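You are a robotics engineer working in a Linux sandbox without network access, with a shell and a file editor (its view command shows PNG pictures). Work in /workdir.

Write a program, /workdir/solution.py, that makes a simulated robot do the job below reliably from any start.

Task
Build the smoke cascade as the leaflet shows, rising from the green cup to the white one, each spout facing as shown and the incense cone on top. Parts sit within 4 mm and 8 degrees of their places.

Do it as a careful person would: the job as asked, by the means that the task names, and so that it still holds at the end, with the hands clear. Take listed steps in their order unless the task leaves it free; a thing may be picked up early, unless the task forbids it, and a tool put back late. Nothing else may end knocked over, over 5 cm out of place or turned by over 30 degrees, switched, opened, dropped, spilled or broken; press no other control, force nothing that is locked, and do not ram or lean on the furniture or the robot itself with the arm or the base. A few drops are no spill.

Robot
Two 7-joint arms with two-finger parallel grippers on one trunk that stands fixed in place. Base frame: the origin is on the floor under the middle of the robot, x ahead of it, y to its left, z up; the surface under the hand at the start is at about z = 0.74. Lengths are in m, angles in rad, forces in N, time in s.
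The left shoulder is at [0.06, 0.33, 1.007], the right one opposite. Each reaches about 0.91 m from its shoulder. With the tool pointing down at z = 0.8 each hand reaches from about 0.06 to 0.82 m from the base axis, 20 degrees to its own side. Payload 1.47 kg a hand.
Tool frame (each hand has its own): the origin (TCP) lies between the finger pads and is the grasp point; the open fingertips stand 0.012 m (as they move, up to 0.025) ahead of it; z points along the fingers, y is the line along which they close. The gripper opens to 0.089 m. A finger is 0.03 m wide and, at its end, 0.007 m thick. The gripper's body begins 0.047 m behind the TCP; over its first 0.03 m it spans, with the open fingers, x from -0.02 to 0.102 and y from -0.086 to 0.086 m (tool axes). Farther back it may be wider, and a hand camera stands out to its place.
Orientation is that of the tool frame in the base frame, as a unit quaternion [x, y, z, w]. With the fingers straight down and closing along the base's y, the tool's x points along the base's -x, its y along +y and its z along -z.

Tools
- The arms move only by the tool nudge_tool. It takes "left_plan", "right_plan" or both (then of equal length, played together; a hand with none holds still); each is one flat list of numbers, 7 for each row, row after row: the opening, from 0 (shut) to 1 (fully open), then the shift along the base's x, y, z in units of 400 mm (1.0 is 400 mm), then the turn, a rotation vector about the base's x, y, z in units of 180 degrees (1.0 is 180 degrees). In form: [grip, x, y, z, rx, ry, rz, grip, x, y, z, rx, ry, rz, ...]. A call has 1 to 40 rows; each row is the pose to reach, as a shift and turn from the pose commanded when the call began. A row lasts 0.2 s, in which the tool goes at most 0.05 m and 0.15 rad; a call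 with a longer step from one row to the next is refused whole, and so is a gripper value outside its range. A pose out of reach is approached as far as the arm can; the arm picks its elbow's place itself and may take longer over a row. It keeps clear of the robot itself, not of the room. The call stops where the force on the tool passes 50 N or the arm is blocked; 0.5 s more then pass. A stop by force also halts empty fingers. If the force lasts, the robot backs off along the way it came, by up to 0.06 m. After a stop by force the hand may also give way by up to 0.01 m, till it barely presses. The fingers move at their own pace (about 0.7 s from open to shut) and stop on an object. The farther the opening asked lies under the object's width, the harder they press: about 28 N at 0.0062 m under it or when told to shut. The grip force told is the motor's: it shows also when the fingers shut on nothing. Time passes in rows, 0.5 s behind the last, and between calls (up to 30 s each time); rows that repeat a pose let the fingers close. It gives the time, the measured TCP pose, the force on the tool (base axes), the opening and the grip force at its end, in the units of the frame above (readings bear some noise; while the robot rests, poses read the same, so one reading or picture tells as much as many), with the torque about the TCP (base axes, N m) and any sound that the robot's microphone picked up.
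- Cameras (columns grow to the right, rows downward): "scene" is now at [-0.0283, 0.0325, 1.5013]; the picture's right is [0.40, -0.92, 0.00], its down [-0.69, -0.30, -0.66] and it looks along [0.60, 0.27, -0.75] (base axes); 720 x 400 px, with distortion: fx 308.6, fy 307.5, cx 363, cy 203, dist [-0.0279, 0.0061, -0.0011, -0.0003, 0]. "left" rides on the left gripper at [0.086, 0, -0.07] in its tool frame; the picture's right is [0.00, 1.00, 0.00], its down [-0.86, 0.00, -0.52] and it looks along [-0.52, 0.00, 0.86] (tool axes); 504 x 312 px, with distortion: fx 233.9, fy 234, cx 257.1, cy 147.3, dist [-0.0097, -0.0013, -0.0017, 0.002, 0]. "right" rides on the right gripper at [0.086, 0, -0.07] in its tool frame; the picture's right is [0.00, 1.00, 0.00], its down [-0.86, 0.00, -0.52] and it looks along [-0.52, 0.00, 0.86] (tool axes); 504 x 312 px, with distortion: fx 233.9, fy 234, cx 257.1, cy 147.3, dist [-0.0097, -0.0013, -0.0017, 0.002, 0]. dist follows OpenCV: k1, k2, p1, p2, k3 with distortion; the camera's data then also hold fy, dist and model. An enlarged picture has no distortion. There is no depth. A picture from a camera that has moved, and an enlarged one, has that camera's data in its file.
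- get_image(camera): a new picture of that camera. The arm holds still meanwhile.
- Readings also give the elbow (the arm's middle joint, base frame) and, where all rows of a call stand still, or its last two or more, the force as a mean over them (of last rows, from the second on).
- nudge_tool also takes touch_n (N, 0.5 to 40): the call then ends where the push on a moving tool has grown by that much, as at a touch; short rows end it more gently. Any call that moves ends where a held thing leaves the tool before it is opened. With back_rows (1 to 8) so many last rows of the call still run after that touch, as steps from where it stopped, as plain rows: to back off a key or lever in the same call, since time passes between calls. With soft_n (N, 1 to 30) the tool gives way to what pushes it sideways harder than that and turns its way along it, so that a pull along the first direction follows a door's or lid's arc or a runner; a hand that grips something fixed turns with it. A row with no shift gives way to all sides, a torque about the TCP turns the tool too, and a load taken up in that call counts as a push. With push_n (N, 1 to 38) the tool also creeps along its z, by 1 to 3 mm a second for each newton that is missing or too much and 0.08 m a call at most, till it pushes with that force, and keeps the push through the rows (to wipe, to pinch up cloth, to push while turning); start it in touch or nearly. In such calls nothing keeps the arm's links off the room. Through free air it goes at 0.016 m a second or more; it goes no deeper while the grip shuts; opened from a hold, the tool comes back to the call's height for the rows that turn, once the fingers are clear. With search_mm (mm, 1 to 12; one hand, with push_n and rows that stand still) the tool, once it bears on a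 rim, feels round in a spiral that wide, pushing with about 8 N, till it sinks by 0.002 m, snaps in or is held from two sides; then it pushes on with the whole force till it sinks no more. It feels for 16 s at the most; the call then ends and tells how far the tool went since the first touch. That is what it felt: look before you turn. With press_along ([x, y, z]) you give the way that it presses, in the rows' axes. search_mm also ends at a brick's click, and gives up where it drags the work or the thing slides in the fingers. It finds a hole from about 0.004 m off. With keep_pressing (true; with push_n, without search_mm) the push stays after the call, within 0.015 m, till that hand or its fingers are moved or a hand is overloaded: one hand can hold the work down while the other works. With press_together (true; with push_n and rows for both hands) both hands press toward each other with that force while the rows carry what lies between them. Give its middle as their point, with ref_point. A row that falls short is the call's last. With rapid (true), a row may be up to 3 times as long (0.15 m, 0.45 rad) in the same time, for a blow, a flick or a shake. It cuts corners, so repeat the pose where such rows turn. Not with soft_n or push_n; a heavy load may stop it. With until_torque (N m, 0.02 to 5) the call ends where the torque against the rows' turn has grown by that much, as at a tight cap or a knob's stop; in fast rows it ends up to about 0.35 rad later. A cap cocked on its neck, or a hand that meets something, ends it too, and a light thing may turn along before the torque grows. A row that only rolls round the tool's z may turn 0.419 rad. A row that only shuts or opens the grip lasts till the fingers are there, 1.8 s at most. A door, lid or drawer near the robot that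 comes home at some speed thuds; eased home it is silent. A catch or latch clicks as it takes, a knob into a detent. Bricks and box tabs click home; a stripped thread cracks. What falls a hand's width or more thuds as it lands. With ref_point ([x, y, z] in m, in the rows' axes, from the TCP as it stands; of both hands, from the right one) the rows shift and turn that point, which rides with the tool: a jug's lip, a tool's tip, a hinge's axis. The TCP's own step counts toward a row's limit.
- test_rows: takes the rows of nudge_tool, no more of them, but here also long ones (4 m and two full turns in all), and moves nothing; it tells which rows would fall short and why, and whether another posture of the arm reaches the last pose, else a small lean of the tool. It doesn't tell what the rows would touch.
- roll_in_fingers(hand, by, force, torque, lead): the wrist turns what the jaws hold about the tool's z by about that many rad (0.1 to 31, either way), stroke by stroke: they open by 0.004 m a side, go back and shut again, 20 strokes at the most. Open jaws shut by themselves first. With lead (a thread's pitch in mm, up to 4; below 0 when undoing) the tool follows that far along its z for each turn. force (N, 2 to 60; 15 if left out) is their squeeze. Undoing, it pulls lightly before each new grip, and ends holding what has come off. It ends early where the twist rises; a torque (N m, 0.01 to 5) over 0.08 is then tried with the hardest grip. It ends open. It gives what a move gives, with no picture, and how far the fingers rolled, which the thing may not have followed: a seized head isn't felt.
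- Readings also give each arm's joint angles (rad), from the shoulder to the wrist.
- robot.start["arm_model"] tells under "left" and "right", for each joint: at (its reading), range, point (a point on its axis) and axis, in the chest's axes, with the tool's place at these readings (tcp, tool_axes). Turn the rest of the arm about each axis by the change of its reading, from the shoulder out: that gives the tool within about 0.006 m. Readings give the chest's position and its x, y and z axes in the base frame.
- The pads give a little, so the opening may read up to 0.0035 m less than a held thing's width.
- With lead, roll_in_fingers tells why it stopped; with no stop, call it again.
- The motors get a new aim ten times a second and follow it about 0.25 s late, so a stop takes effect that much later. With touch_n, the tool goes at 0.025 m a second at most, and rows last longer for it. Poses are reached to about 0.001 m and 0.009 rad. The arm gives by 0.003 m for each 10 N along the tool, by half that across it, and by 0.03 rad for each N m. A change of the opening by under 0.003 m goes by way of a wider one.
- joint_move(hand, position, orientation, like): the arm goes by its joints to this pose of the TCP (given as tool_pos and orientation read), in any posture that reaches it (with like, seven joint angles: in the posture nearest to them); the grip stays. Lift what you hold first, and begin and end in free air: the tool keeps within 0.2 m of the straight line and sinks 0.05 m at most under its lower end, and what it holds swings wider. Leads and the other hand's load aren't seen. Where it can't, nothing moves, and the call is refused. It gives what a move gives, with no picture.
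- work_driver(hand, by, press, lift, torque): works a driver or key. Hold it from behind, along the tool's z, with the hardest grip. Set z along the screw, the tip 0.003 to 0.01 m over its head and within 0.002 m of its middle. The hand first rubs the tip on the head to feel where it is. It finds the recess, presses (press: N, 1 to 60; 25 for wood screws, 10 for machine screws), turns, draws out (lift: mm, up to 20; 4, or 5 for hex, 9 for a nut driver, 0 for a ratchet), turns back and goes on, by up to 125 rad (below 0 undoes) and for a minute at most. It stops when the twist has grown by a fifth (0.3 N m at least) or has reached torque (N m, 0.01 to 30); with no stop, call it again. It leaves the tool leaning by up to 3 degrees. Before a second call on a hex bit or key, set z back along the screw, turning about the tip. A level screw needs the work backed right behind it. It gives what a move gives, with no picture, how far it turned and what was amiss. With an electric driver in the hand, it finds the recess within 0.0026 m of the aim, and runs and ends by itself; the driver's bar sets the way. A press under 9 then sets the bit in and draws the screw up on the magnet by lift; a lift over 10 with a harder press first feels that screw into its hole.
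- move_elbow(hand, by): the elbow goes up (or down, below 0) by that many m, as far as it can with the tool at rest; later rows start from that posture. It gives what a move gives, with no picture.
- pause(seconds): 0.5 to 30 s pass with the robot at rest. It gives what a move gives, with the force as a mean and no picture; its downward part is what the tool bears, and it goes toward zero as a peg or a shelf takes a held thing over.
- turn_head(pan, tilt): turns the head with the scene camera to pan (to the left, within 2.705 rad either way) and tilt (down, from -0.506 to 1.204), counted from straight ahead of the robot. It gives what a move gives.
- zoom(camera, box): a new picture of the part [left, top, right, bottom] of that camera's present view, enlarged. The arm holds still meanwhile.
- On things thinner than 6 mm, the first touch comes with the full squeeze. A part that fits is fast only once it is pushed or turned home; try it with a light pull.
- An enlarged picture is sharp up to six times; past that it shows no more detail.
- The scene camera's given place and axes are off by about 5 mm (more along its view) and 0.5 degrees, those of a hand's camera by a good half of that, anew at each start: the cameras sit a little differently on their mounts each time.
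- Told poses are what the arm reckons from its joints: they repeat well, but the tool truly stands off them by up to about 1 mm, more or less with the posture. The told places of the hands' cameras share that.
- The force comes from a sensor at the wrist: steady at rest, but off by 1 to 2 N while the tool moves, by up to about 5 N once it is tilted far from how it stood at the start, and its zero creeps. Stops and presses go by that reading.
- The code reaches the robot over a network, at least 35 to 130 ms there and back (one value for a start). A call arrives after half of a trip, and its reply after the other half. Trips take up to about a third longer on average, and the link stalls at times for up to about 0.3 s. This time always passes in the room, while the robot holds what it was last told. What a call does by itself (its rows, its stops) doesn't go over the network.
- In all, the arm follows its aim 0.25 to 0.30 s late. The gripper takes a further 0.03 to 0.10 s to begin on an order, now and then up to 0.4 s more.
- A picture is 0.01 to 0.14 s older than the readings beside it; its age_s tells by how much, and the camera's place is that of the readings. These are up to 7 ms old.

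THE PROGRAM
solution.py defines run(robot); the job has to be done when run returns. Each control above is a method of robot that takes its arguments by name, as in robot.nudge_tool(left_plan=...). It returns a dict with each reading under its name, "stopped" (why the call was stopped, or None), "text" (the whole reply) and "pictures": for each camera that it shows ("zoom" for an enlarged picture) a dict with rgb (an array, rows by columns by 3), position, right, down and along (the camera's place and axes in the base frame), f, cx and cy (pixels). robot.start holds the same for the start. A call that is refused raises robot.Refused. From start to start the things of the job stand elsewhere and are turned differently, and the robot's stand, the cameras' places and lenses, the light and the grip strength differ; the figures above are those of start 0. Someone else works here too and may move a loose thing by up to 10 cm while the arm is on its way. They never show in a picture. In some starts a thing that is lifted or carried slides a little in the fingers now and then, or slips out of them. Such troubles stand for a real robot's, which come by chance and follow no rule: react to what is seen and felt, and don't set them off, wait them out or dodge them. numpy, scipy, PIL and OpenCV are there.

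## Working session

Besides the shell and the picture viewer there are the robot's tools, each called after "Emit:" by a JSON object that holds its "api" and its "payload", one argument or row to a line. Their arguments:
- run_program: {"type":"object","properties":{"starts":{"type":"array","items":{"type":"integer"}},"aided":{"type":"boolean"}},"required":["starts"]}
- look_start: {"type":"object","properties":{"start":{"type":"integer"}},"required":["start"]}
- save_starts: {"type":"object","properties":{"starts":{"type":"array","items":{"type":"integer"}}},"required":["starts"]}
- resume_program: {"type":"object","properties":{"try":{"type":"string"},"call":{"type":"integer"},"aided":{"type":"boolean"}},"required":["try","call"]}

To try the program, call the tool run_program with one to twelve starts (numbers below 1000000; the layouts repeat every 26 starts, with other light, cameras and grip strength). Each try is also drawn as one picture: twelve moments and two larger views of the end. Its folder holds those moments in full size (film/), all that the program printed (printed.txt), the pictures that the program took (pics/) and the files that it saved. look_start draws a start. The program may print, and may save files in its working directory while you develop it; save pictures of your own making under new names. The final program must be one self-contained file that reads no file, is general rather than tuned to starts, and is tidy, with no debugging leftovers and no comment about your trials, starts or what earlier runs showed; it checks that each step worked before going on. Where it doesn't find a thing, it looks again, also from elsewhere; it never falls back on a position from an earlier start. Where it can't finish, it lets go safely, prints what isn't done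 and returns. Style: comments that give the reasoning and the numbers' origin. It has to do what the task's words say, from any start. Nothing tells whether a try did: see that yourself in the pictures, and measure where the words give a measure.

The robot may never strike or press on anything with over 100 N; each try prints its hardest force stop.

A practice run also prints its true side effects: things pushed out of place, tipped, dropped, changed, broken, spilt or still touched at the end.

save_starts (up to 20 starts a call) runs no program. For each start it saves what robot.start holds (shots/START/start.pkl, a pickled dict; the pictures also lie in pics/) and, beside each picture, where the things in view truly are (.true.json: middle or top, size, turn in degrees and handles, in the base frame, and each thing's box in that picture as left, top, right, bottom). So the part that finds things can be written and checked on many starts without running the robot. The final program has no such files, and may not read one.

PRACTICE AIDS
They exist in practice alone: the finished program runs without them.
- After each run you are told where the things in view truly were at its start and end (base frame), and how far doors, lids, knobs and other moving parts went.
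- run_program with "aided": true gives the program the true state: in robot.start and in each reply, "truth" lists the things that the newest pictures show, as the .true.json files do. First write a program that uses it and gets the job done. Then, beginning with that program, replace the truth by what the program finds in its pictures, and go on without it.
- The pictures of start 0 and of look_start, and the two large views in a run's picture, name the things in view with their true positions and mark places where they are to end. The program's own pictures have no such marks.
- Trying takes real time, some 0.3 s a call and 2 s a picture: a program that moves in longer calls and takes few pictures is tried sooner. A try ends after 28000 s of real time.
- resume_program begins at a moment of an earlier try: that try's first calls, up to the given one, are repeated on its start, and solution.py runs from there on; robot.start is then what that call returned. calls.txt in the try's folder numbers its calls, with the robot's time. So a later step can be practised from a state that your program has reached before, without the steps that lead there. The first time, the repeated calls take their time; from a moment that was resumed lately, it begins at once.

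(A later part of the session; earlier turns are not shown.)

```bash
cd /workdir; ls -R runs/004_start1; cat runs/004_start1/calls.txt; python3 - <<'E'
import json,glob,pickle
for s in range(26):
    T={}
    for c in ['scene','left','right']:
        for t in json.load(open(f'shots/{s}/pics/000_{c}.true.json'))['things']:
            T[t['name']]=t
    st=pickle.load(open(f'shots/{s}/start.pkl','rb'))
    print(s,'L',st['left_tool_pos'],'R',st['right_tool_pos'],st['head pan, tilt'],st['chest position'])
    for n in ['black basin','stem holder','leaflet','green spouted cup','yellow spouted cup','blue spouted cup','white spouted cup','brass cone collar','incense cone']:
        t=T.get(n)
        print('    ',n,(t['centre'],t['size'],t['yaw'],t['tilt']) if t else None)
    print('    others',sorted(set(T)-set(['black basin','stem holder','leaflet','green spouted cup','yellow spouted cup','blue spouted cup','white spouted cup','brass cone collar','incense cone'])))
E
```

```text
runs/004_start1:
calls.txt
film
film.png
pics
printed.txt
solution.py

runs/004_start1/film:
00_0s.png
01_0s.png
02_0s.png
03_2s.png
04_2s.png
05_2s.png
06_2s.png
07_2s.png
08_2s.png
09_2s.png
10_2s.png
11_2s.png

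runs/004_start1/pics:
000_left.json
000_left.png
000_right.json
000_right.png
000_scene.json
000_scene.png
002_scene.json
002_scene.png
003_zoom.json
003_zoom.png
004_zoom.json
004_zoom.png
005_zoom.json
005_zoom.png
1 1.6 s nudge_tool
2 1.6 s get_image
3 1.7 s zoom
4 1.7 s zoom
5 1.8 s zoom
0 L [0.4479, 0.2889, 0.9808] R [0.459, -0.056, 1.0] [0.415, 0.85] [-0.0, 0.0, 1.007]
     black basin ([0.582, 0.11, 0.753], [0.174, 0.171, 0.026], -92.0, 0)
     stem holder ([0.605, 0.319, 0.752], [0.19, 0.05, 0.024], -105.0, 0)
     leaflet ([0.8, 0.086, 0.873], [0.42, 0.193, 0.265], -86.0, 0)
     green spouted cup ([0.565, -0.131, 0.756], [0.068, 0.056, 0.032], 117.0, 0)
     yellow spouted cup ([0.446, 0.294, 0.756], [0.065, 0.053, 0.032], -80.0, 0)
     blue spouted cup ([0.419, 0.118, 0.756], [0.061, 0.049, 0.032], 107.0, 0)
     white spouted cup ([0.497, 0.437, 0.756], [0.058, 0.046, 0.032], -11.0, 0)
     brass cone collar ([0.772, -0.238, 0.753], [0.024, 0.023, 0.027], 175.0, 0)
     incense cone ([0.539, -0.019, 0.758], [0.015, 0.015, 0.037], 172.0, 0)
    others ['long stem', 'longest stem', 'short stem', 'shortest stem']
1 L [0.4434, 0.6755, 1.029] R [0.3687, -0.1325, 1.0884] [0.003, 0.887] [0.0001, -0.0, 1.0068]
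     black basin ([0.533, 0.076, 0.753], [0.174, 0.171, 0.026], 177.0, 0)
     stem holder None
     leaflet None
     green spouted cup ([0.474, -0.322, 0.756], [0.068, 0.056, 0.032], -121.0, 0)
     yellow spouted cup ([0.691, 0.082, 0.756], [0.065, 0.053, 0.032], -146.0, 0)
     blue spouted cup ([0.478, -0.15, 0.756], [0.061, 0.049, 0.032], -138.0, 0)
     white spouted cup ([0.77, 0.301, 0.756], [0.058, 0.046, 0.032], -88.0, 0)
     brass cone collar ([0.589, -0.097, 0.753], [0.024, 0.023, 0.027], 38.0, 0)
     incense cone ([0.704, -0.149, 0.758], [0.015, 0.015, 0.037], -106.0, 0)
    others ['long stem', 'longest stem', 'raw paste bar', 'short stem', 'shortest stem', 'wooden punch']
2 L [0.4676, 0.6471, 1.0096] R [0.4458, -0.2496, 1.0274] [-0.049, 0.862] [0.0001, 0.0, 1.0071]
     black basin ([0.673, -0.003, 0.753], [0.174, 0.171, 0.026], -168.0, 0)
     stem holder None
     leaflet None
     green spouted cup ([0.611, -0.187, 0.756], [0.068, 0.056, 0.032], -101.0, 0)
     yellow spouted cup ([0.553, 0.23, 0.756], [0.065, 0.053, 0.032], 165.0, 0)
     blue spouted cup ([0.513, -0.295, 0.756], [0.061, 0.049, 0.032], 1.0, 0)
     white spouted cup ([0.485, 0.025, 0.756], [0.058, 0.046, 0.032], -123.0, 0)
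     brass cone collar ([0.501, -0.174, 0.753], [0.024, 0.023, 0.027], 120.0, 0)
     incense cone ([0.732, -0.158, 0.758], [0.015, 0.015, 0.037], -73.0, 0)
    others ['long stem', 'longest stem', 'raw paste bar', 'short stem', 'shortest stem', 'wooden punch']
3 L [0.448, 0.6703, 1.0275] R [0.4088, -0.2172, 1.0407] [0.017, 0.901] [-0.0002, -0.0, 1.0069]
     black basin ([0.601, 0.014, 0.753], [0.174, 0.171, 0.026], -90.0, 0)
     stem holder None
     leaflet None
     green spouted cup ([0.463, -0.358, 0.756], [0.068, 0.056, 0.032], 118.0, 0)
     yellow spouted cup ([0.544, 0.318, 0.756], [0.065, 0.053, 0.032], 152.0, 0)
     blue spouted cup ([0.454, -0.08, 0.756], [0.061, 0.049, 0.032], 10.0, 0)
     white spouted cup ([0.444, 0.273, 0.756], [0.058, 0.046, 0.032], -47.0, 0)
     brass cone collar ([0.552, -0.132, 0.753], [0.024, 0.023, 0.027], -26.0, 0)
     incense cone ([0.505, -0.284, 0.758], [0.015, 0.015, 0.037], -10.0, 0)
    others ['long stem', 'longest stem', 'raw paste bar', 'short stem', 'shortest stem', 'wooden punch']
4 L [0.4489, 0.6695, 1.0042] R [0.4163, -0.2022, 1.0444] [0.155, 0.74] [-0.0001, -0.0001, 1.0069]
     black basin ([0.654, 0.03, 0.753], [0.174, 0.171, 0.026], -89.0, 0)
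     stem holder None
     leaflet None
     green spouted cup ([0.601, -0.247, 0.756], [0.068, 0.056, 0.032], -119.0, 0)
     yellow spouted cup ([0.468, 0.01, 0.756], [0.065, 0.053, 0.032], -93.0, 0)
     blue spouted cup ([0.57, -0.141, 0.756], [0.061, 0.049, 0.032], 161.0, 0)
     white spouted cup ([0.581, 0.291, 0.756], [0.058, 0.046, 0.032], -24.0, 0)
     brass cone collar ([0.642, -0.364, 0.753], [0.024, 0.023, 0.027], -153.0, 0)
     incense cone ([0.713, -0.121, 0.758], [0.015, 0.015, 0.037], -159.0, 0)
    others ['long stem', 'longest stem', 'raw paste bar', 'short stem', 'shortest stem', 'wooden punch']
5 L [0.4564, 0.6606, 1.0254] R [0.4778, -0.2385, 1.0118] [0.096, 0.859] [-0.0, -0.0001, 1.007]
     black basin ([0.61, -0.03, 0.753], [0.174, 0.171, 0.026], 32.0, 0)
     stem holder None
     leaflet None
     green spouted cup ([0.616, -0.234, 0.756], [0.068, 0.056, 0.032], -12.0, 0)
     yellow spouted cup ([0.588, 0.342, 0.756], [0.065, 0.053, 0.032], 157.0, 0)
     blue spouted cup ([0.522, -0.197, 0.756], [0.061, 0.049, 0.032], 15.0, 0)
     white spouted cup ([0.507, 0.222, 0.756], [0.058, 0.046, 0.032], -67.0, 0)
     brass cone collar ([0.611, 0.17, 0.753], [0.024, 0.023, 0.027], 38.0, 0)
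     incense cone ([0.577, -0.301, 0.758], [0.015, 0.015, 0.037], -7.0, 0)
    others ['long stem', 'longest stem', 'raw paste bar', 'short stem', 'shortest stem', 'wooden punch']
6 L [0.5132, 0.3734, 1.0065] R [0.3872, -0.0567, 1.0875] [0.34, 0.881] [0.0001, 0.0, 1.0071]
     black basin ([0.549, 0.076, 0.753], [0.174, 0.171, 0.026], -85.0, 0)
     stem holder ([0.645, 0.3, 0.752], [0.19, 0.05, 0.024], -90.0, 0)
     leaflet ([0.786, 0.099, 0.873], [0.42, 0.193, 0.265], -91.0, 0)
     green spouted cup ([0.582, -0.078, 0.756], [0.068, 0.056, 0.032], -105.0, 0)
     yellow spouted cup ([0.628, 0.465, 0.756], [0.065, 0.053, 0.032], -154.0, 0)
     blue spouted cup ([0.402, 0.079, 0.756], [0.061, 0.049, 0.032], -102.0, 0)
     white spouted cup ([0.552, 0.283, 0.756], [0.058, 0.046, 0.032], -73.0, 0)
     brass cone collar ([0.802, -0.201, 0.753], [0.024, 0.023, 0.027], 4.0, 0)
     incense cone ([0.47, -0.196, 0.758], [0.015, 0.015, 0.037], 32.0, 0)
    others ['long stem', 'longest stem', 'short stem', 'shortest stem']
7 L [0.3289, 0.6273, 1.051] R [0.4408, -0.1402, 1.0209] [0.152, 0.864] [-0.0002, -0.0001, 1.0069]
     black basin ([0.566, 0.049, 0.753], [0.174, 0.171, 0.026], 107.0, 0)
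     stem holder None
     leaflet None
     green spouted cup ([0.617, -0.211, 0.756], [0.068, 0.056, 0.032], -166.0, 0)
     yellow spouted cup ([0.508, 0.3, 0.756], [0.065, 0.053, 0.032], 0.0, 0)
     blue spouted cup ([0.758, -0.261, 0.756], [0.061, 0.049, 0.032], -9.0, 0)
     white spouted cup ([0.551, 0.453, 0.756], [0.058, 0.046, 0.032], -126.0, 0)
     brass cone collar ([0.505, -0.14, 0.753], [0.024, 0.023, 0.027], 9.0, 0)
     incense cone ([0.711, -0.015, 0.758], [0.015, 0.015, 0.037], 49.0, 0)
    others ['long stem', 'longest stem', 'raw paste bar', 'short stem', 'shortest stem']
8 L [0.5809, 0.2021, 0.9821] R [0.4169, -0.2011, 1.0689] [-0.009, 0.932] [0.0001, -0.0001, 1.0071]
     black basin ([0.566, -0.036, 0.753], [0.174, 0.171, 0.026], -28.0, 0)
     stem holder ([0.609, 0.218, 0.752], [0.19, 0.05, 0.024], -93.0, 0)
     leaflet ([0.81, 0.085, 0.873], [0.42, 0.193, 0.265], -89.0, 0)
     green spouted cup ([0.674, -0.346, 0.756], [0.068, 0.056, 0.032], 147.0, 0)
     yellow spouted cup ([0.478, 0.306, 0.756], [0.065, 0.053, 0.032], -24.0, 0)
     blue spouted cup ([0.386, -0.058, 0.756], [0.061, 0.049, 0.032], -28.0, 0)
     white spouted cup ([0.554, 0.402, 0.756], [0.058, 0.046, 0.032], -65.0, 0)
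     brass cone collar ([0.579, -0.248, 0.753], [0.024, 0.023, 0.027], 141.0, 0)
     incense cone ([0.391, -0.226, 0.758], [0.015, 0.015, 0.037], 178.0, 0)
    others ['long stem', 'longest stem', 'short stem', 'shortest stem']
9 L [0.3117, 0.6418, 0.9927] R [0.4462, -0.1243, 1.0456] [0.227, 0.862] [0.0001, 0.0001, 1.007]
     black basin ([0.662, 0.067, 0.753], [0.174, 0.171, 0.026], -93.0, 0)
     stem holder None
     leaflet None
     green spouted cup ([0.662, -0.128, 0.756], [0.068, 0.056, 0.032], -84.0, 0)
     yellow spouted cup ([0.506, 0.254, 0.756], [0.065, 0.053, 0.032], -25.0, 0)
     blue spouted cup ([0.504, 0.113, 0.756], [0.061, 0.049, 0.032], -117.0, 0)
     white spouted cup ([0.507, 0.425, 0.756], [0.058, 0.046, 0.032], 100.0, 0)
     brass cone collar ([0.535, -0.208, 0.753], [0.024, 0.023, 0.027], 37.0, 0)
     incense cone ([0.64, -0.213, 0.758], [0.015, 0.015, 0.037], 22.0, 0)
    others ['long stem', 'longest stem', 'raw paste bar', 'short stem', 'shortest stem', 'wooden punch']
10 L [0.5791, 0.2205, 0.9804] R [0.4287, -0.1741, 1.0122] [-0.068, 1.004] [-0.0, -0.0001, 1.0072]
     black basin ([0.497, -0.009, 0.753], [0.174, 0.171, 0.026], -179.0, 0)
     stem holder ([0.467, 0.204, 0.752], [0.19, 0.05, 0.024], -79.0, 0)
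     leaflet ([0.708, -0.002, 0.873], [0.42, 0.193, 0.265], -92.0, 0)
     green spouted cup ([0.343, -0.058, 0.756], [0.068, 0.056, 0.032], 72.0, 0)
     yellow spouted cup ([0.369, 0.219, 0.756], [0.065, 0.053, 0.032], 109.0, 0)
     blue spouted cup ([0.435, -0.27, 0.756], [0.061, 0.049, 0.032], -36.0, 0)
     white spouted cup ([0.693, 0.349, 0.756], [0.058, 0.046, 0.032], 98.0, 0)
     brass cone collar ([0.296, -0.298, 0.753], [0.024, 0.023, 0.027], -179.0, 0)
     incense cone ([0.328, -0.178, 0.758], [0.015, 0.015, 0.037], 10.0, 0)
    others ['long stem', 'longest stem', 'short stem', 'shortest stem']
11 L [0.4515, 0.6663, 1.009] R [0.4025, -0.2286, 1.0881] [-0.073, 0.876] [0.0002, -0.0001, 1.007]
     black basin ([0.695, 0.015, 0.753], [0.174, 0.171, 0.026], -90.0, 0)
     stem holder None
     leaflet None
     green spouted cup ([0.754, -0.293, 0.756], [0.068, 0.056, 0.032], 16.0, 0)
     yellow spouted cup ([0.526, 0.104, 0.756], [0.065, 0.053, 0.032], -53.0, 0)
     blue spouted cup ([0.7, -0.145, 0.756], [0.061, 0.049, 0.032], 84.0, 0)
     white spouted cup ([0.615, 0.222, 0.756], [0.058, 0.046, 0.032], 103.0, 0)
     brass cone collar ([0.659, -0.267, 0.753], [0.024, 0.023, 0.027], 118.0, 0)
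     incense cone ([0.557, -0.096, 0.758], [0.015, 0.015, 0.037], -37.0, 0)
    others ['long stem', 'longest stem', 'raw paste bar', 'short stem', 'shortest stem', 'wooden punch']
12 L [0.3206, 0.6342, 1.0139] R [0.3836, -0.079, 1.0847] [0.145, 0.86] [0.0, -0.0002, 1.0069]
     black basin ([0.554, 0.107, 0.753], [0.174, 0.171, 0.026], -150.0, 0)
     stem holder None
     leaflet None
     green spouted cup ([0.638, -0.226, 0.756], [0.068, 0.056, 0.032], -13.0, 0)
     yellow spouted cup ([0.542, 0.342, 0.756], [0.065, 0.053, 0.032], 75.0, 0)
     blue spouted cup ([0.543, -0.294, 0.756], [0.061, 0.049, 0.032], -128.0, 0)
     white spouted cup ([0.502, 0.461, 0.756], [0.058, 0.046, 0.032], 50.0, 0)
     brass cone collar ([0.509, -0.167, 0.753], [0.024, 0.023, 0.027], 0.0, 0)
     incense cone ([0.707, -0.037, 0.758], [0.015, 0.015, 0.037], 84.0, 0)
    others ['long stem', 'longest stem', 'raw paste bar', 'short stem', 'shortest stem']
13 L [0.4788, 0.6321, 1.0445] R [0.3843, -0.2586, 1.0891] [-0.044, 0.859] [-0.0002, -0.0, 1.0072]
     black basin ([0.632, 0.025, 0.753], [0.174, 0.171, 0.026], -99.0, 0)
     stem holder None
     leaflet None
     green spouted cup ([0.672, -0.267, 0.756], [0.068, 0.056, 0.032], -158.0, 0)
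     yellow spouted cup ([0.637, -0.154, 0.756], [0.065, 0.053, 0.032], 85.0, 0)
     blue spouted cup ([0.686, -0.406, 0.756], [0.061, 0.049, 0.032], -172.0, 0)
     white spouted cup ([0.571, 0.186, 0.756], [0.058, 0.046, 0.032], 119.0, 0)
     brass cone collar ([0.475, -0.169, 0.753], [0.024, 0.023, 0.027], -53.0, 0)
     incense cone ([0.781, 0.016, 0.758], [0.015, 0.015, 0.037], 59.0, 0)
    others ['long stem', 'longest stem', 'raw paste bar', 'short stem', 'shortest stem', 'wooden punch']
14 L [0.4369, 0.1517, 1.0466] R [0.3993, -0.2341, 1.0765] [0.117, 0.892] [-0.0002, 0.0001, 1.0068]
     black basin ([0.621, 0.029, 0.753], [0.174, 0.171, 0.026], -100.0, 0)
     stem holder ([0.644, 0.249, 0.752], [0.19, 0.05, 0.024], -93.0, 0)
     leaflet None
     green spouted cup ([0.538, -0.281, 0.756], [0.068, 0.056, 0.032], -101.0, 0)
     yellow spouted cup ([0.546, 0.205, 0.756], [0.065, 0.053, 0.032], -115.0, 0)
     blue spouted cup ([0.508, -0.163, 0.756], [0.061, 0.049, 0.032], -79.0, 0)
     white spouted cup ([0.485, 0.356, 0.756], [0.058, 0.046, 0.032], 86.0, 0)
     brass cone collar ([0.736, -0.212, 0.753], [0.024, 0.023, 0.027], -61.0, 0)
     incense cone ([0.654, -0.364, 0.758], [0.015, 0.015, 0.037], 103.0, 0)
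    others ['long stem', 'longest stem', 'short stem', 'shortest stem']
15 L [0.3392, 0.6173, 0.9848] R [0.4431, -0.1328, 1.0192] [0.222, 0.848] [0.0001, 0.0001, 1.0071]
     black basin ([0.696, 0.088, 0.753], [0.174, 0.171, 0.026], -98.0, 0)
     stem holder None
     leaflet None
     green spouted cup ([0.679, -0.193, 0.756], [0.068, 0.056, 0.032], 151.0, 0)
     yellow spouted cup ([0.53, 0.026, 0.756], [0.065, 0.053, 0.032], -172.0, 0)
     blue spouted cup ([0.701, -0.089, 0.756], [0.061, 0.049, 0.032], 115.0, 0)
     white spouted cup ([0.592, 0.44, 0.756], [0.058, 0.046, 0.032], 19.0, 0)
     brass cone collar ([0.525, -0.045, 0.753], [0.024, 0.023, 0.027], -169.0, 0)
     incense cone ([0.768, -0.117, 0.758], [0.015, 0.015, 0.037], 129.0, 0)
    others ['long stem', 'longest stem', 'raw paste bar', 'short stem', 'shortest stem']
16 L [0.068, 0.7303, 1.0195] R [0.3857, 0.0694, 1.0691] [0.496, 0.894] [0.0001, 0.0001, 1.0069]
     black basin ([0.503, 0.448, 0.753], [0.174, 0.171, 0.026], -34.0, 0)
     stem holder ([0.362, 0.675, 0.752], [0.19, 0.05, 0.024], -47.0, 0)
     leaflet None
     green spouted cup ([0.658, 0.103, 0.756], [0.068, 0.056, 0.032], -71.0, 0)
     yellow spouted cup ([0.364, 0.352, 0.756], [0.065, 0.053, 0.032], 57.0, 0)
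     blue spouted cup ([0.656, 0.342, 0.756], [0.061, 0.049, 0.032], -63.0, 0)
     white spouted cup ([0.246, 0.659, 0.756], [0.058, 0.046, 0.032], 97.0, 0)
     brass cone collar ([0.704, 0.176, 0.753], [0.024, 0.023, 0.027], 45.0, 0)
     incense cone ([0.543, 0.234, 0.758], [0.015, 0.015, 0.037], 168.0, 0)
    others ['long stem', 'longest stem', 'raw paste bar', 'short stem', 'shortest stem', 'wooden punch']
17 L [0.331, 0.6251, 1.0865] R [0.4474, -0.1178, 0.9918] [-0.007, 0.876] [0.0001, 0.0001, 1.0071]
     black basin ([0.646, 0.095, 0.753], [0.174, 0.171, 0.026], -88.0, 0)
     stem holder None
     leaflet None
     green spouted cup ([0.698, -0.049, 0.756], [0.068, 0.056, 0.032], -9.0, 0)
     yellow spouted cup ([0.489, 0.388, 0.756], [0.065, 0.053, 0.032], 158.0, 0)
     blue spouted cup ([0.673, -0.21, 0.756], [0.061, 0.049, 0.032], -83.0, 0)
     white spouted cup ([0.478, 0.128, 0.756], [0.058, 0.046, 0.032], -53.0, 0)
     brass cone collar ([0.478, -0.322, 0.753], [0.024, 0.023, 0.027], 123.0, 0)
     incense cone ([0.715, -0.116, 0.758], [0.015, 0.015, 0.037], 122.0, 0)
    others ['long stem', 'longest stem', 'raw paste bar', 'short stem', 'shortest stem']
18 L [0.3876, 0.2536, 1.0638] R [0.3807, -0.0923, 1.0616] [0.028, 0.915] [-0.0001, 0.0, 1.0068]
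     black basin ([0.563, 0.091, 0.753], [0.174, 0.171, 0.026], -6.0, 0)
     stem holder None
     leaflet None
     green spouted cup ([0.539, -0.311, 0.756], [0.068, 0.056, 0.032], 82.0, 0)
     yellow spouted cup ([0.545, 0.43, 0.756], [0.065, 0.053, 0.032], -169.0, 0)
     blue spouted cup ([0.491, -0.088, 0.756], [0.061, 0.049, 0.032], -57.0, 0)
     white spouted cup ([0.498, 0.322, 0.756], [0.058, 0.046, 0.032], -78.0, 0)
     brass cone collar ([0.493, -0.22, 0.753], [0.024, 0.023, 0.027], 153.0, 0)
     incense cone ([0.6, -0.059, 0.758], [0.015, 0.015, 0.037], 154.0, 0)
    others ['long stem', 'longest stem', 'short stem', 'shortest stem']
19 L [0.0691, 0.7301, 1.0861] R [0.4598, 0.0557, 1.0009] [0.578, 0.867] [0.0001, -0.0001, 1.007]
     black basin ([0.499, 0.483, 0.753], [0.174, 0.171, 0.026], 54.0, 0)
     stem holder None
     leaflet None
     green spouted cup ([0.617, 0.137, 0.756], [0.068, 0.056, 0.032], -179.0, 0)
     yellow spouted cup ([0.191, 0.597, 0.756], [0.065, 0.053, 0.032], -89.0, 0)
     blue spouted cup ([0.34, 0.389, 0.756], [0.061, 0.049, 0.032], -146.0, 0)
     white spouted cup ([0.285, 0.441, 0.756], [0.058, 0.046, 0.032], -136.0, 0)
     brass cone collar ([0.612, 0.256, 0.753], [0.024, 0.023, 0.027], -19.0, 0)
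     incense cone ([0.785, 0.267, 0.758], [0.015, 0.015, 0.037], -31.0, 0)
    others ['long stem', 'longest stem', 'short stem', 'shortest stem']
20 L [0.4659, 0.2619, 1.0039] R [0.4384, -0.1482, 1.0201] [0.23, 0.71] [0.0, 0.0, 1.0072]
     black basin ([0.602, -0.077, 0.753], [0.174, 0.171, 0.026], -96.0, 0)
     stem holder ([0.662, 0.236, 0.752], [0.19, 0.05, 0.024], -95.0, 0)
     leaflet ([0.814, 0.065, 0.873], [0.42, 0.193, 0.265], -90.0, 0)
     green spouted cup ([0.505, 0.086, 0.756], [0.068, 0.056, 0.032], -149.0, 0)
     yellow spouted cup ([0.432, 0.312, 0.756], [0.065, 0.053, 0.032], 47.0, 0)
     blue spouted cup ([0.609, -0.301, 0.756], [0.061, 0.049, 0.032], 160.0, 0)
     white spouted cup ([0.582, 0.402, 0.756], [0.058, 0.046, 0.032], 152.0, 0)
     brass cone collar ([0.456, -0.037, 0.753], [0.024, 0.023, 0.027], -3.0, 0)
     incense cone ([0.49, -0.239, 0.758], [0.015, 0.015, 0.037], 38.0, 0)
    others ['long stem', 'longest stem', 'short stem', 'shortest stem']
21 L [0.0676, 0.7301, 0.9914] R [0.4601, 0.0481, 1.0304] [0.527, 0.89] [0.0002, 0.0001, 1.0071]
     black basin ([0.494, 0.442, 0.753], [0.174, 0.171, 0.026], -136.0, 0)
     stem holder ([0.36, 0.605, 0.752], [0.19, 0.05, 0.024], -11.0, 0)
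     leaflet None
     green spouted cup ([0.444, 0.26, 0.756], [0.068, 0.056, 0.032], 87.0, 0)
     yellow spouted cup ([0.317, 0.408, 0.756], [0.065, 0.053, 0.032], -175.0, 0)
     blue spouted cup ([0.707, 0.142, 0.756], [0.061, 0.049, 0.032], -171.0, 0)
     white spouted cup ([0.211, 0.523, 0.756], [0.058, 0.046, 0.032], -86.0, 0)
     brass cone collar ([0.659, 0.249, 0.753], [0.024, 0.023, 0.027], -49.0, 0)
     incense cone ([0.78, 0.357, 0.758], [0.015, 0.015, 0.037], -99.0, 0)
    others ['long stem', 'longest stem', 'raw paste bar', 'short stem', 'shortest stem', 'wooden punch']
22 L [0.4659, 0.649, 1.0219] R [0.4741, -0.2466, 1.0085] [0.044, 0.923] [-0.0001, 0.0, 1.0069]
     black basin ([0.563, -0.119, 0.753], [0.174, 0.171, 0.026], -69.0, 0)
     stem holder None
     leaflet None
     green spouted cup ([0.386, -0.089, 0.756], [0.068, 0.056, 0.032], 97.0, 0)
     yellow spouted cup ([0.487, 0.418, 0.756], [0.065, 0.053, 0.032], -136.0, 0)
     blue spouted cup ([0.509, -0.285, 0.756], [0.061, 0.049, 0.032], -116.0, 0)
     white spouted cup ([0.442, 0.205, 0.756], [0.058, 0.046, 0.032], -178.0, 0)
     brass cone collar ([0.664, -0.348, 0.753], [0.024, 0.023, 0.027], -99.0, 0)
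     incense cone ([0.717, -0.32, 0.758], [0.015, 0.015, 0.037], -82.0, 0)
    others ['long stem', 'longest stem', 'raw paste bar', 'short stem', 'shortest stem', 'wooden punch']
23 L [0.3332, 0.6228, 1.0721] R [0.4338, -0.1607, 1.0102] [0.131, 0.782] [-0.0001, 0.0001, 1.007]
     black basin ([0.705, 0.091, 0.753], [0.174, 0.171, 0.026], -83.0, 0)
     stem holder None
     leaflet None
     green spouted cup ([0.746, -0.263, 0.756], [0.068, 0.056, 0.032], 122.0, 0)
     yellow spouted cup ([0.538, 0.296, 0.756], [0.065, 0.053, 0.032], -109.0, 0)
     blue spouted cup ([0.627, -0.092, 0.756], [0.061, 0.049, 0.032], 9.0, 0)
     white spouted cup ([0.625, 0.246, 0.756], [0.058, 0.046, 0.032], -164.0, 0)
     brass cone collar ([0.707, -0.058, 0.753], [0.024, 0.023, 0.027], 2.0, 0)
     incense cone ([0.568, -0.051, 0.758], [0.015, 0.015, 0.037], -88.0, 0)
    others ['long stem', 'longest stem', 'raw paste bar', 'short stem', 'shortest stem']
24 L [0.4548, 0.6625, 1.0681] R [0.5333, -0.2314, 0.9998] [0.11, 0.846] [-0.0001, 0.0, 1.007]
     black basin ([0.585, 0.048, 0.753], [0.174, 0.171, 0.026], 97.0, 0)
     stem holder None
     leaflet None
     green spouted cup ([0.713, -0.296, 0.756], [0.068, 0.056, 0.032], 134.0, 0)
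     yellow spouted cup ([0.706, -0.113, 0.756], [0.065, 0.053, 0.032], -92.0, 0)
     blue spouted cup ([0.547, -0.13, 0.756], [0.061, 0.049, 0.032], 4.0, 0)
     white spouted cup ([0.699, 0.404, 0.756], [0.058, 0.046, 0.032], 136.0, 0)
     brass cone collar ([0.802, -0.365, 0.753], [0.024, 0.023, 0.027], 157.0, 0)
     incense cone ([0.664, -0.184, 0.758], [0.015, 0.015, 0.037], 175.0, 0)
    others ['long stem', 'longest stem', 'raw paste bar', 'short stem', 'shortest stem', 'wooden punch']
25 L [0.3791, 0.0984, 1.0712] R [0.4289, -0.1731, 1.028] [0.117, 0.911] [0.0001, -0.0, 1.007]
     black basin ([0.589, 0.069, 0.753], [0.174, 0.171, 0.026], -89.0, 0)
     stem holder None
     leaflet None
     green spouted cup ([0.617, -0.126, 0.756], [0.068, 0.056, 0.032], 43.0, 0)
     yellow spouted cup ([0.449, -0.138, 0.756], [0.065, 0.053, 0.032], -63.0, 0)
     blue spouted cup ([0.467, -0.28, 0.756], [0.061, 0.049, 0.032], 37.0, 0)
     white spouted cup ([0.551, 0.301, 0.756], [0.058, 0.046, 0.032], 135.0, 0)
     brass cone collar ([0.382, 0.083, 0.753], [0.024, 0.023, 0.027], 121.0, 0)
     incense cone ([0.521, -0.073, 0.758], [0.015, 0.015, 0.037], -158.0, 0)
    others ['long stem', 'longest stem', 'short stem', 'shortest stem']
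```

View /workdir/runs/004_start1/pics/003_zoom.png

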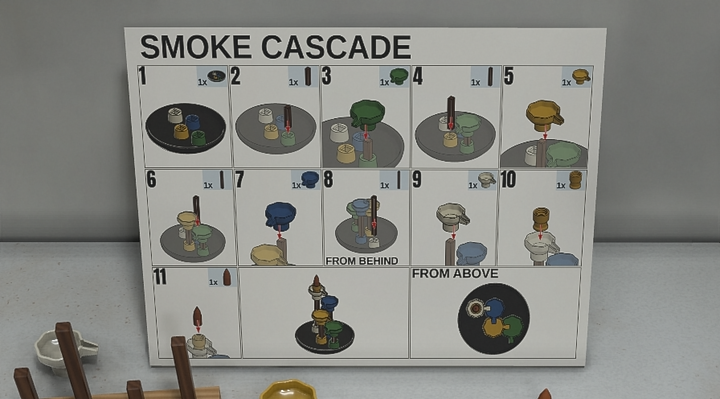

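View /workdir/runs/004_start1/pics/004_zoom.png

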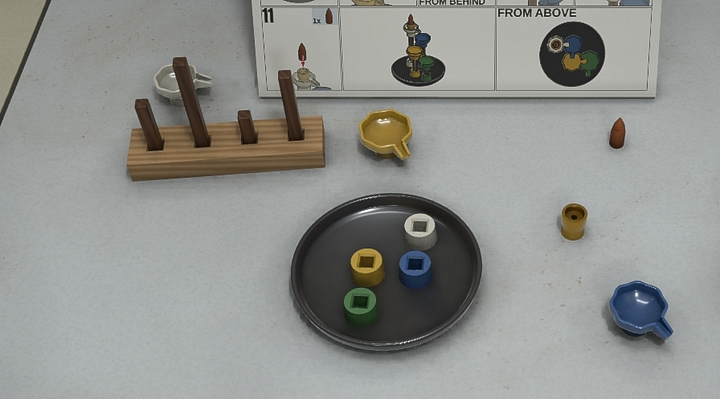

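View /workdir/runs/004_start1/pics/005_zoom.png

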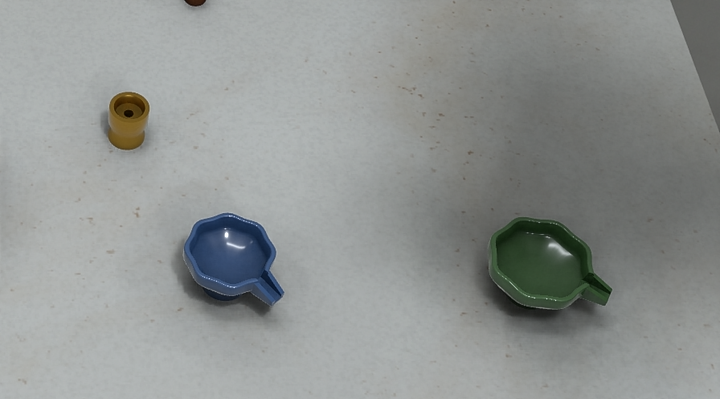

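View /workdir/runs/004_start1/film.png

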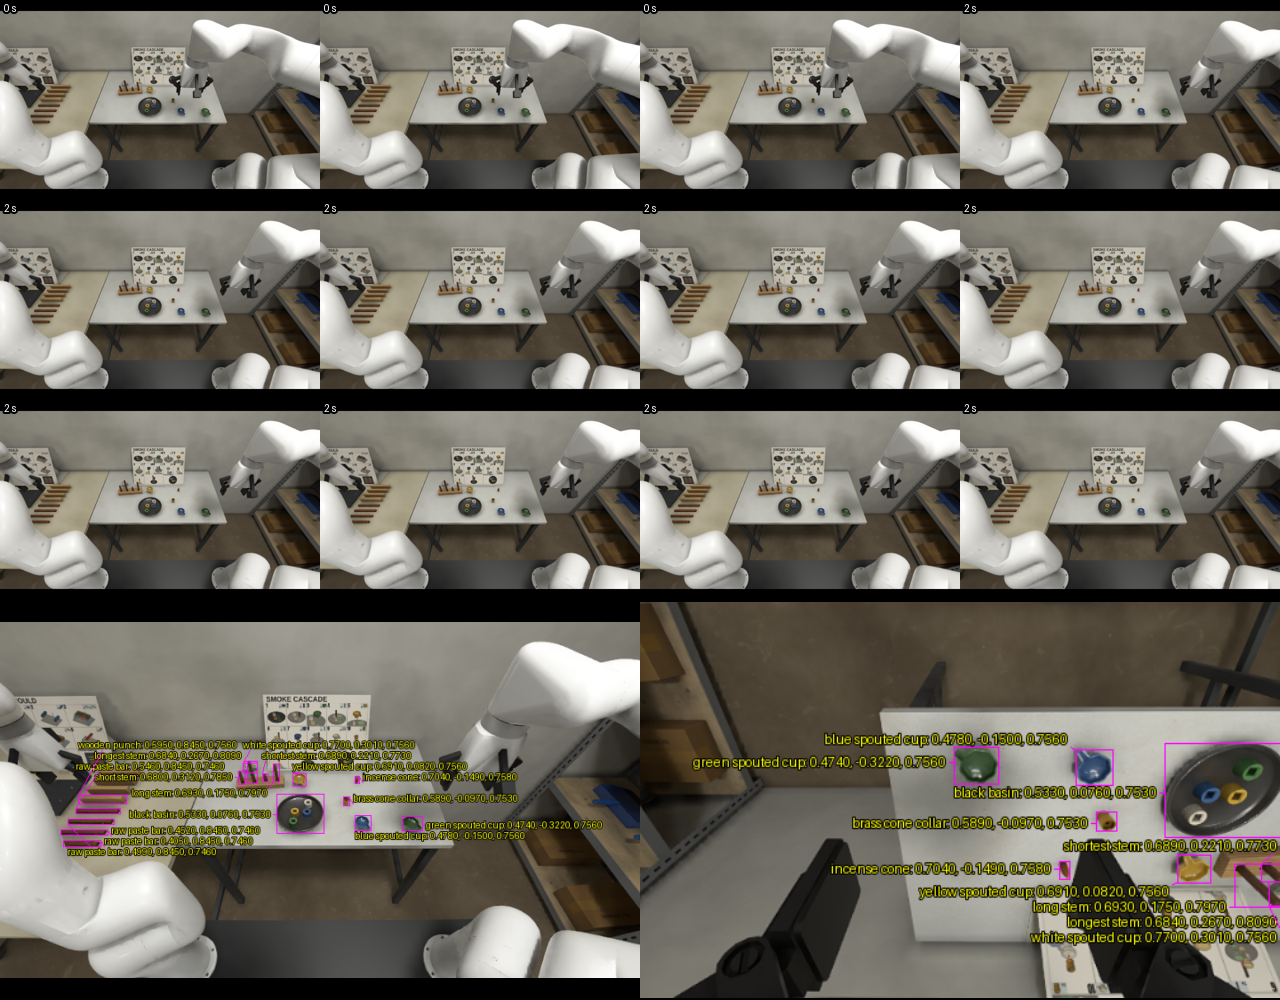

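```bash
cd /workdir; mkdir -p dev; python3 - <<'E'
import pickle, numpy as np, cv2
from PIL import Image
for part,rng in enumerate([range(0,9),range(9,18),range(18,26)]):
    ims=[]
    for s in rng:
        st=pickle.load(open(f'shots/{s}/start.pkl','rb'))
        im=st['pictures']['scene']['rgb'].copy()
        cv2.putText(im,str(s),(5,25),0,0.9,(255,0,0),2)
        ims.append(im[:330,40:680])
    while len(ims)<9: ims.append(ims[0]*0)
    Image.fromarray(np.vstack([np.hstack(ims[i:i+3]) for i in (0,3,6)])).save(f'dev/all{part}.png')
E
cat > solution.py <<'E'
import numpy as np
from PIL import Image
def run(robot):
    r=robot.nudge_tool(right_plan=sum([[1,0,-0.1*i,0,0,0,0] for i in range(1,6)],[]))
    r=robot.get_image(camera='scene')
    for x in (296,336,376):
        for y in (88,110,132):
            r=robot.zoom(camera='scene',box=[x,y,x+48,y+27])
            print(r['text'])
E
```

```text
(no output)
```

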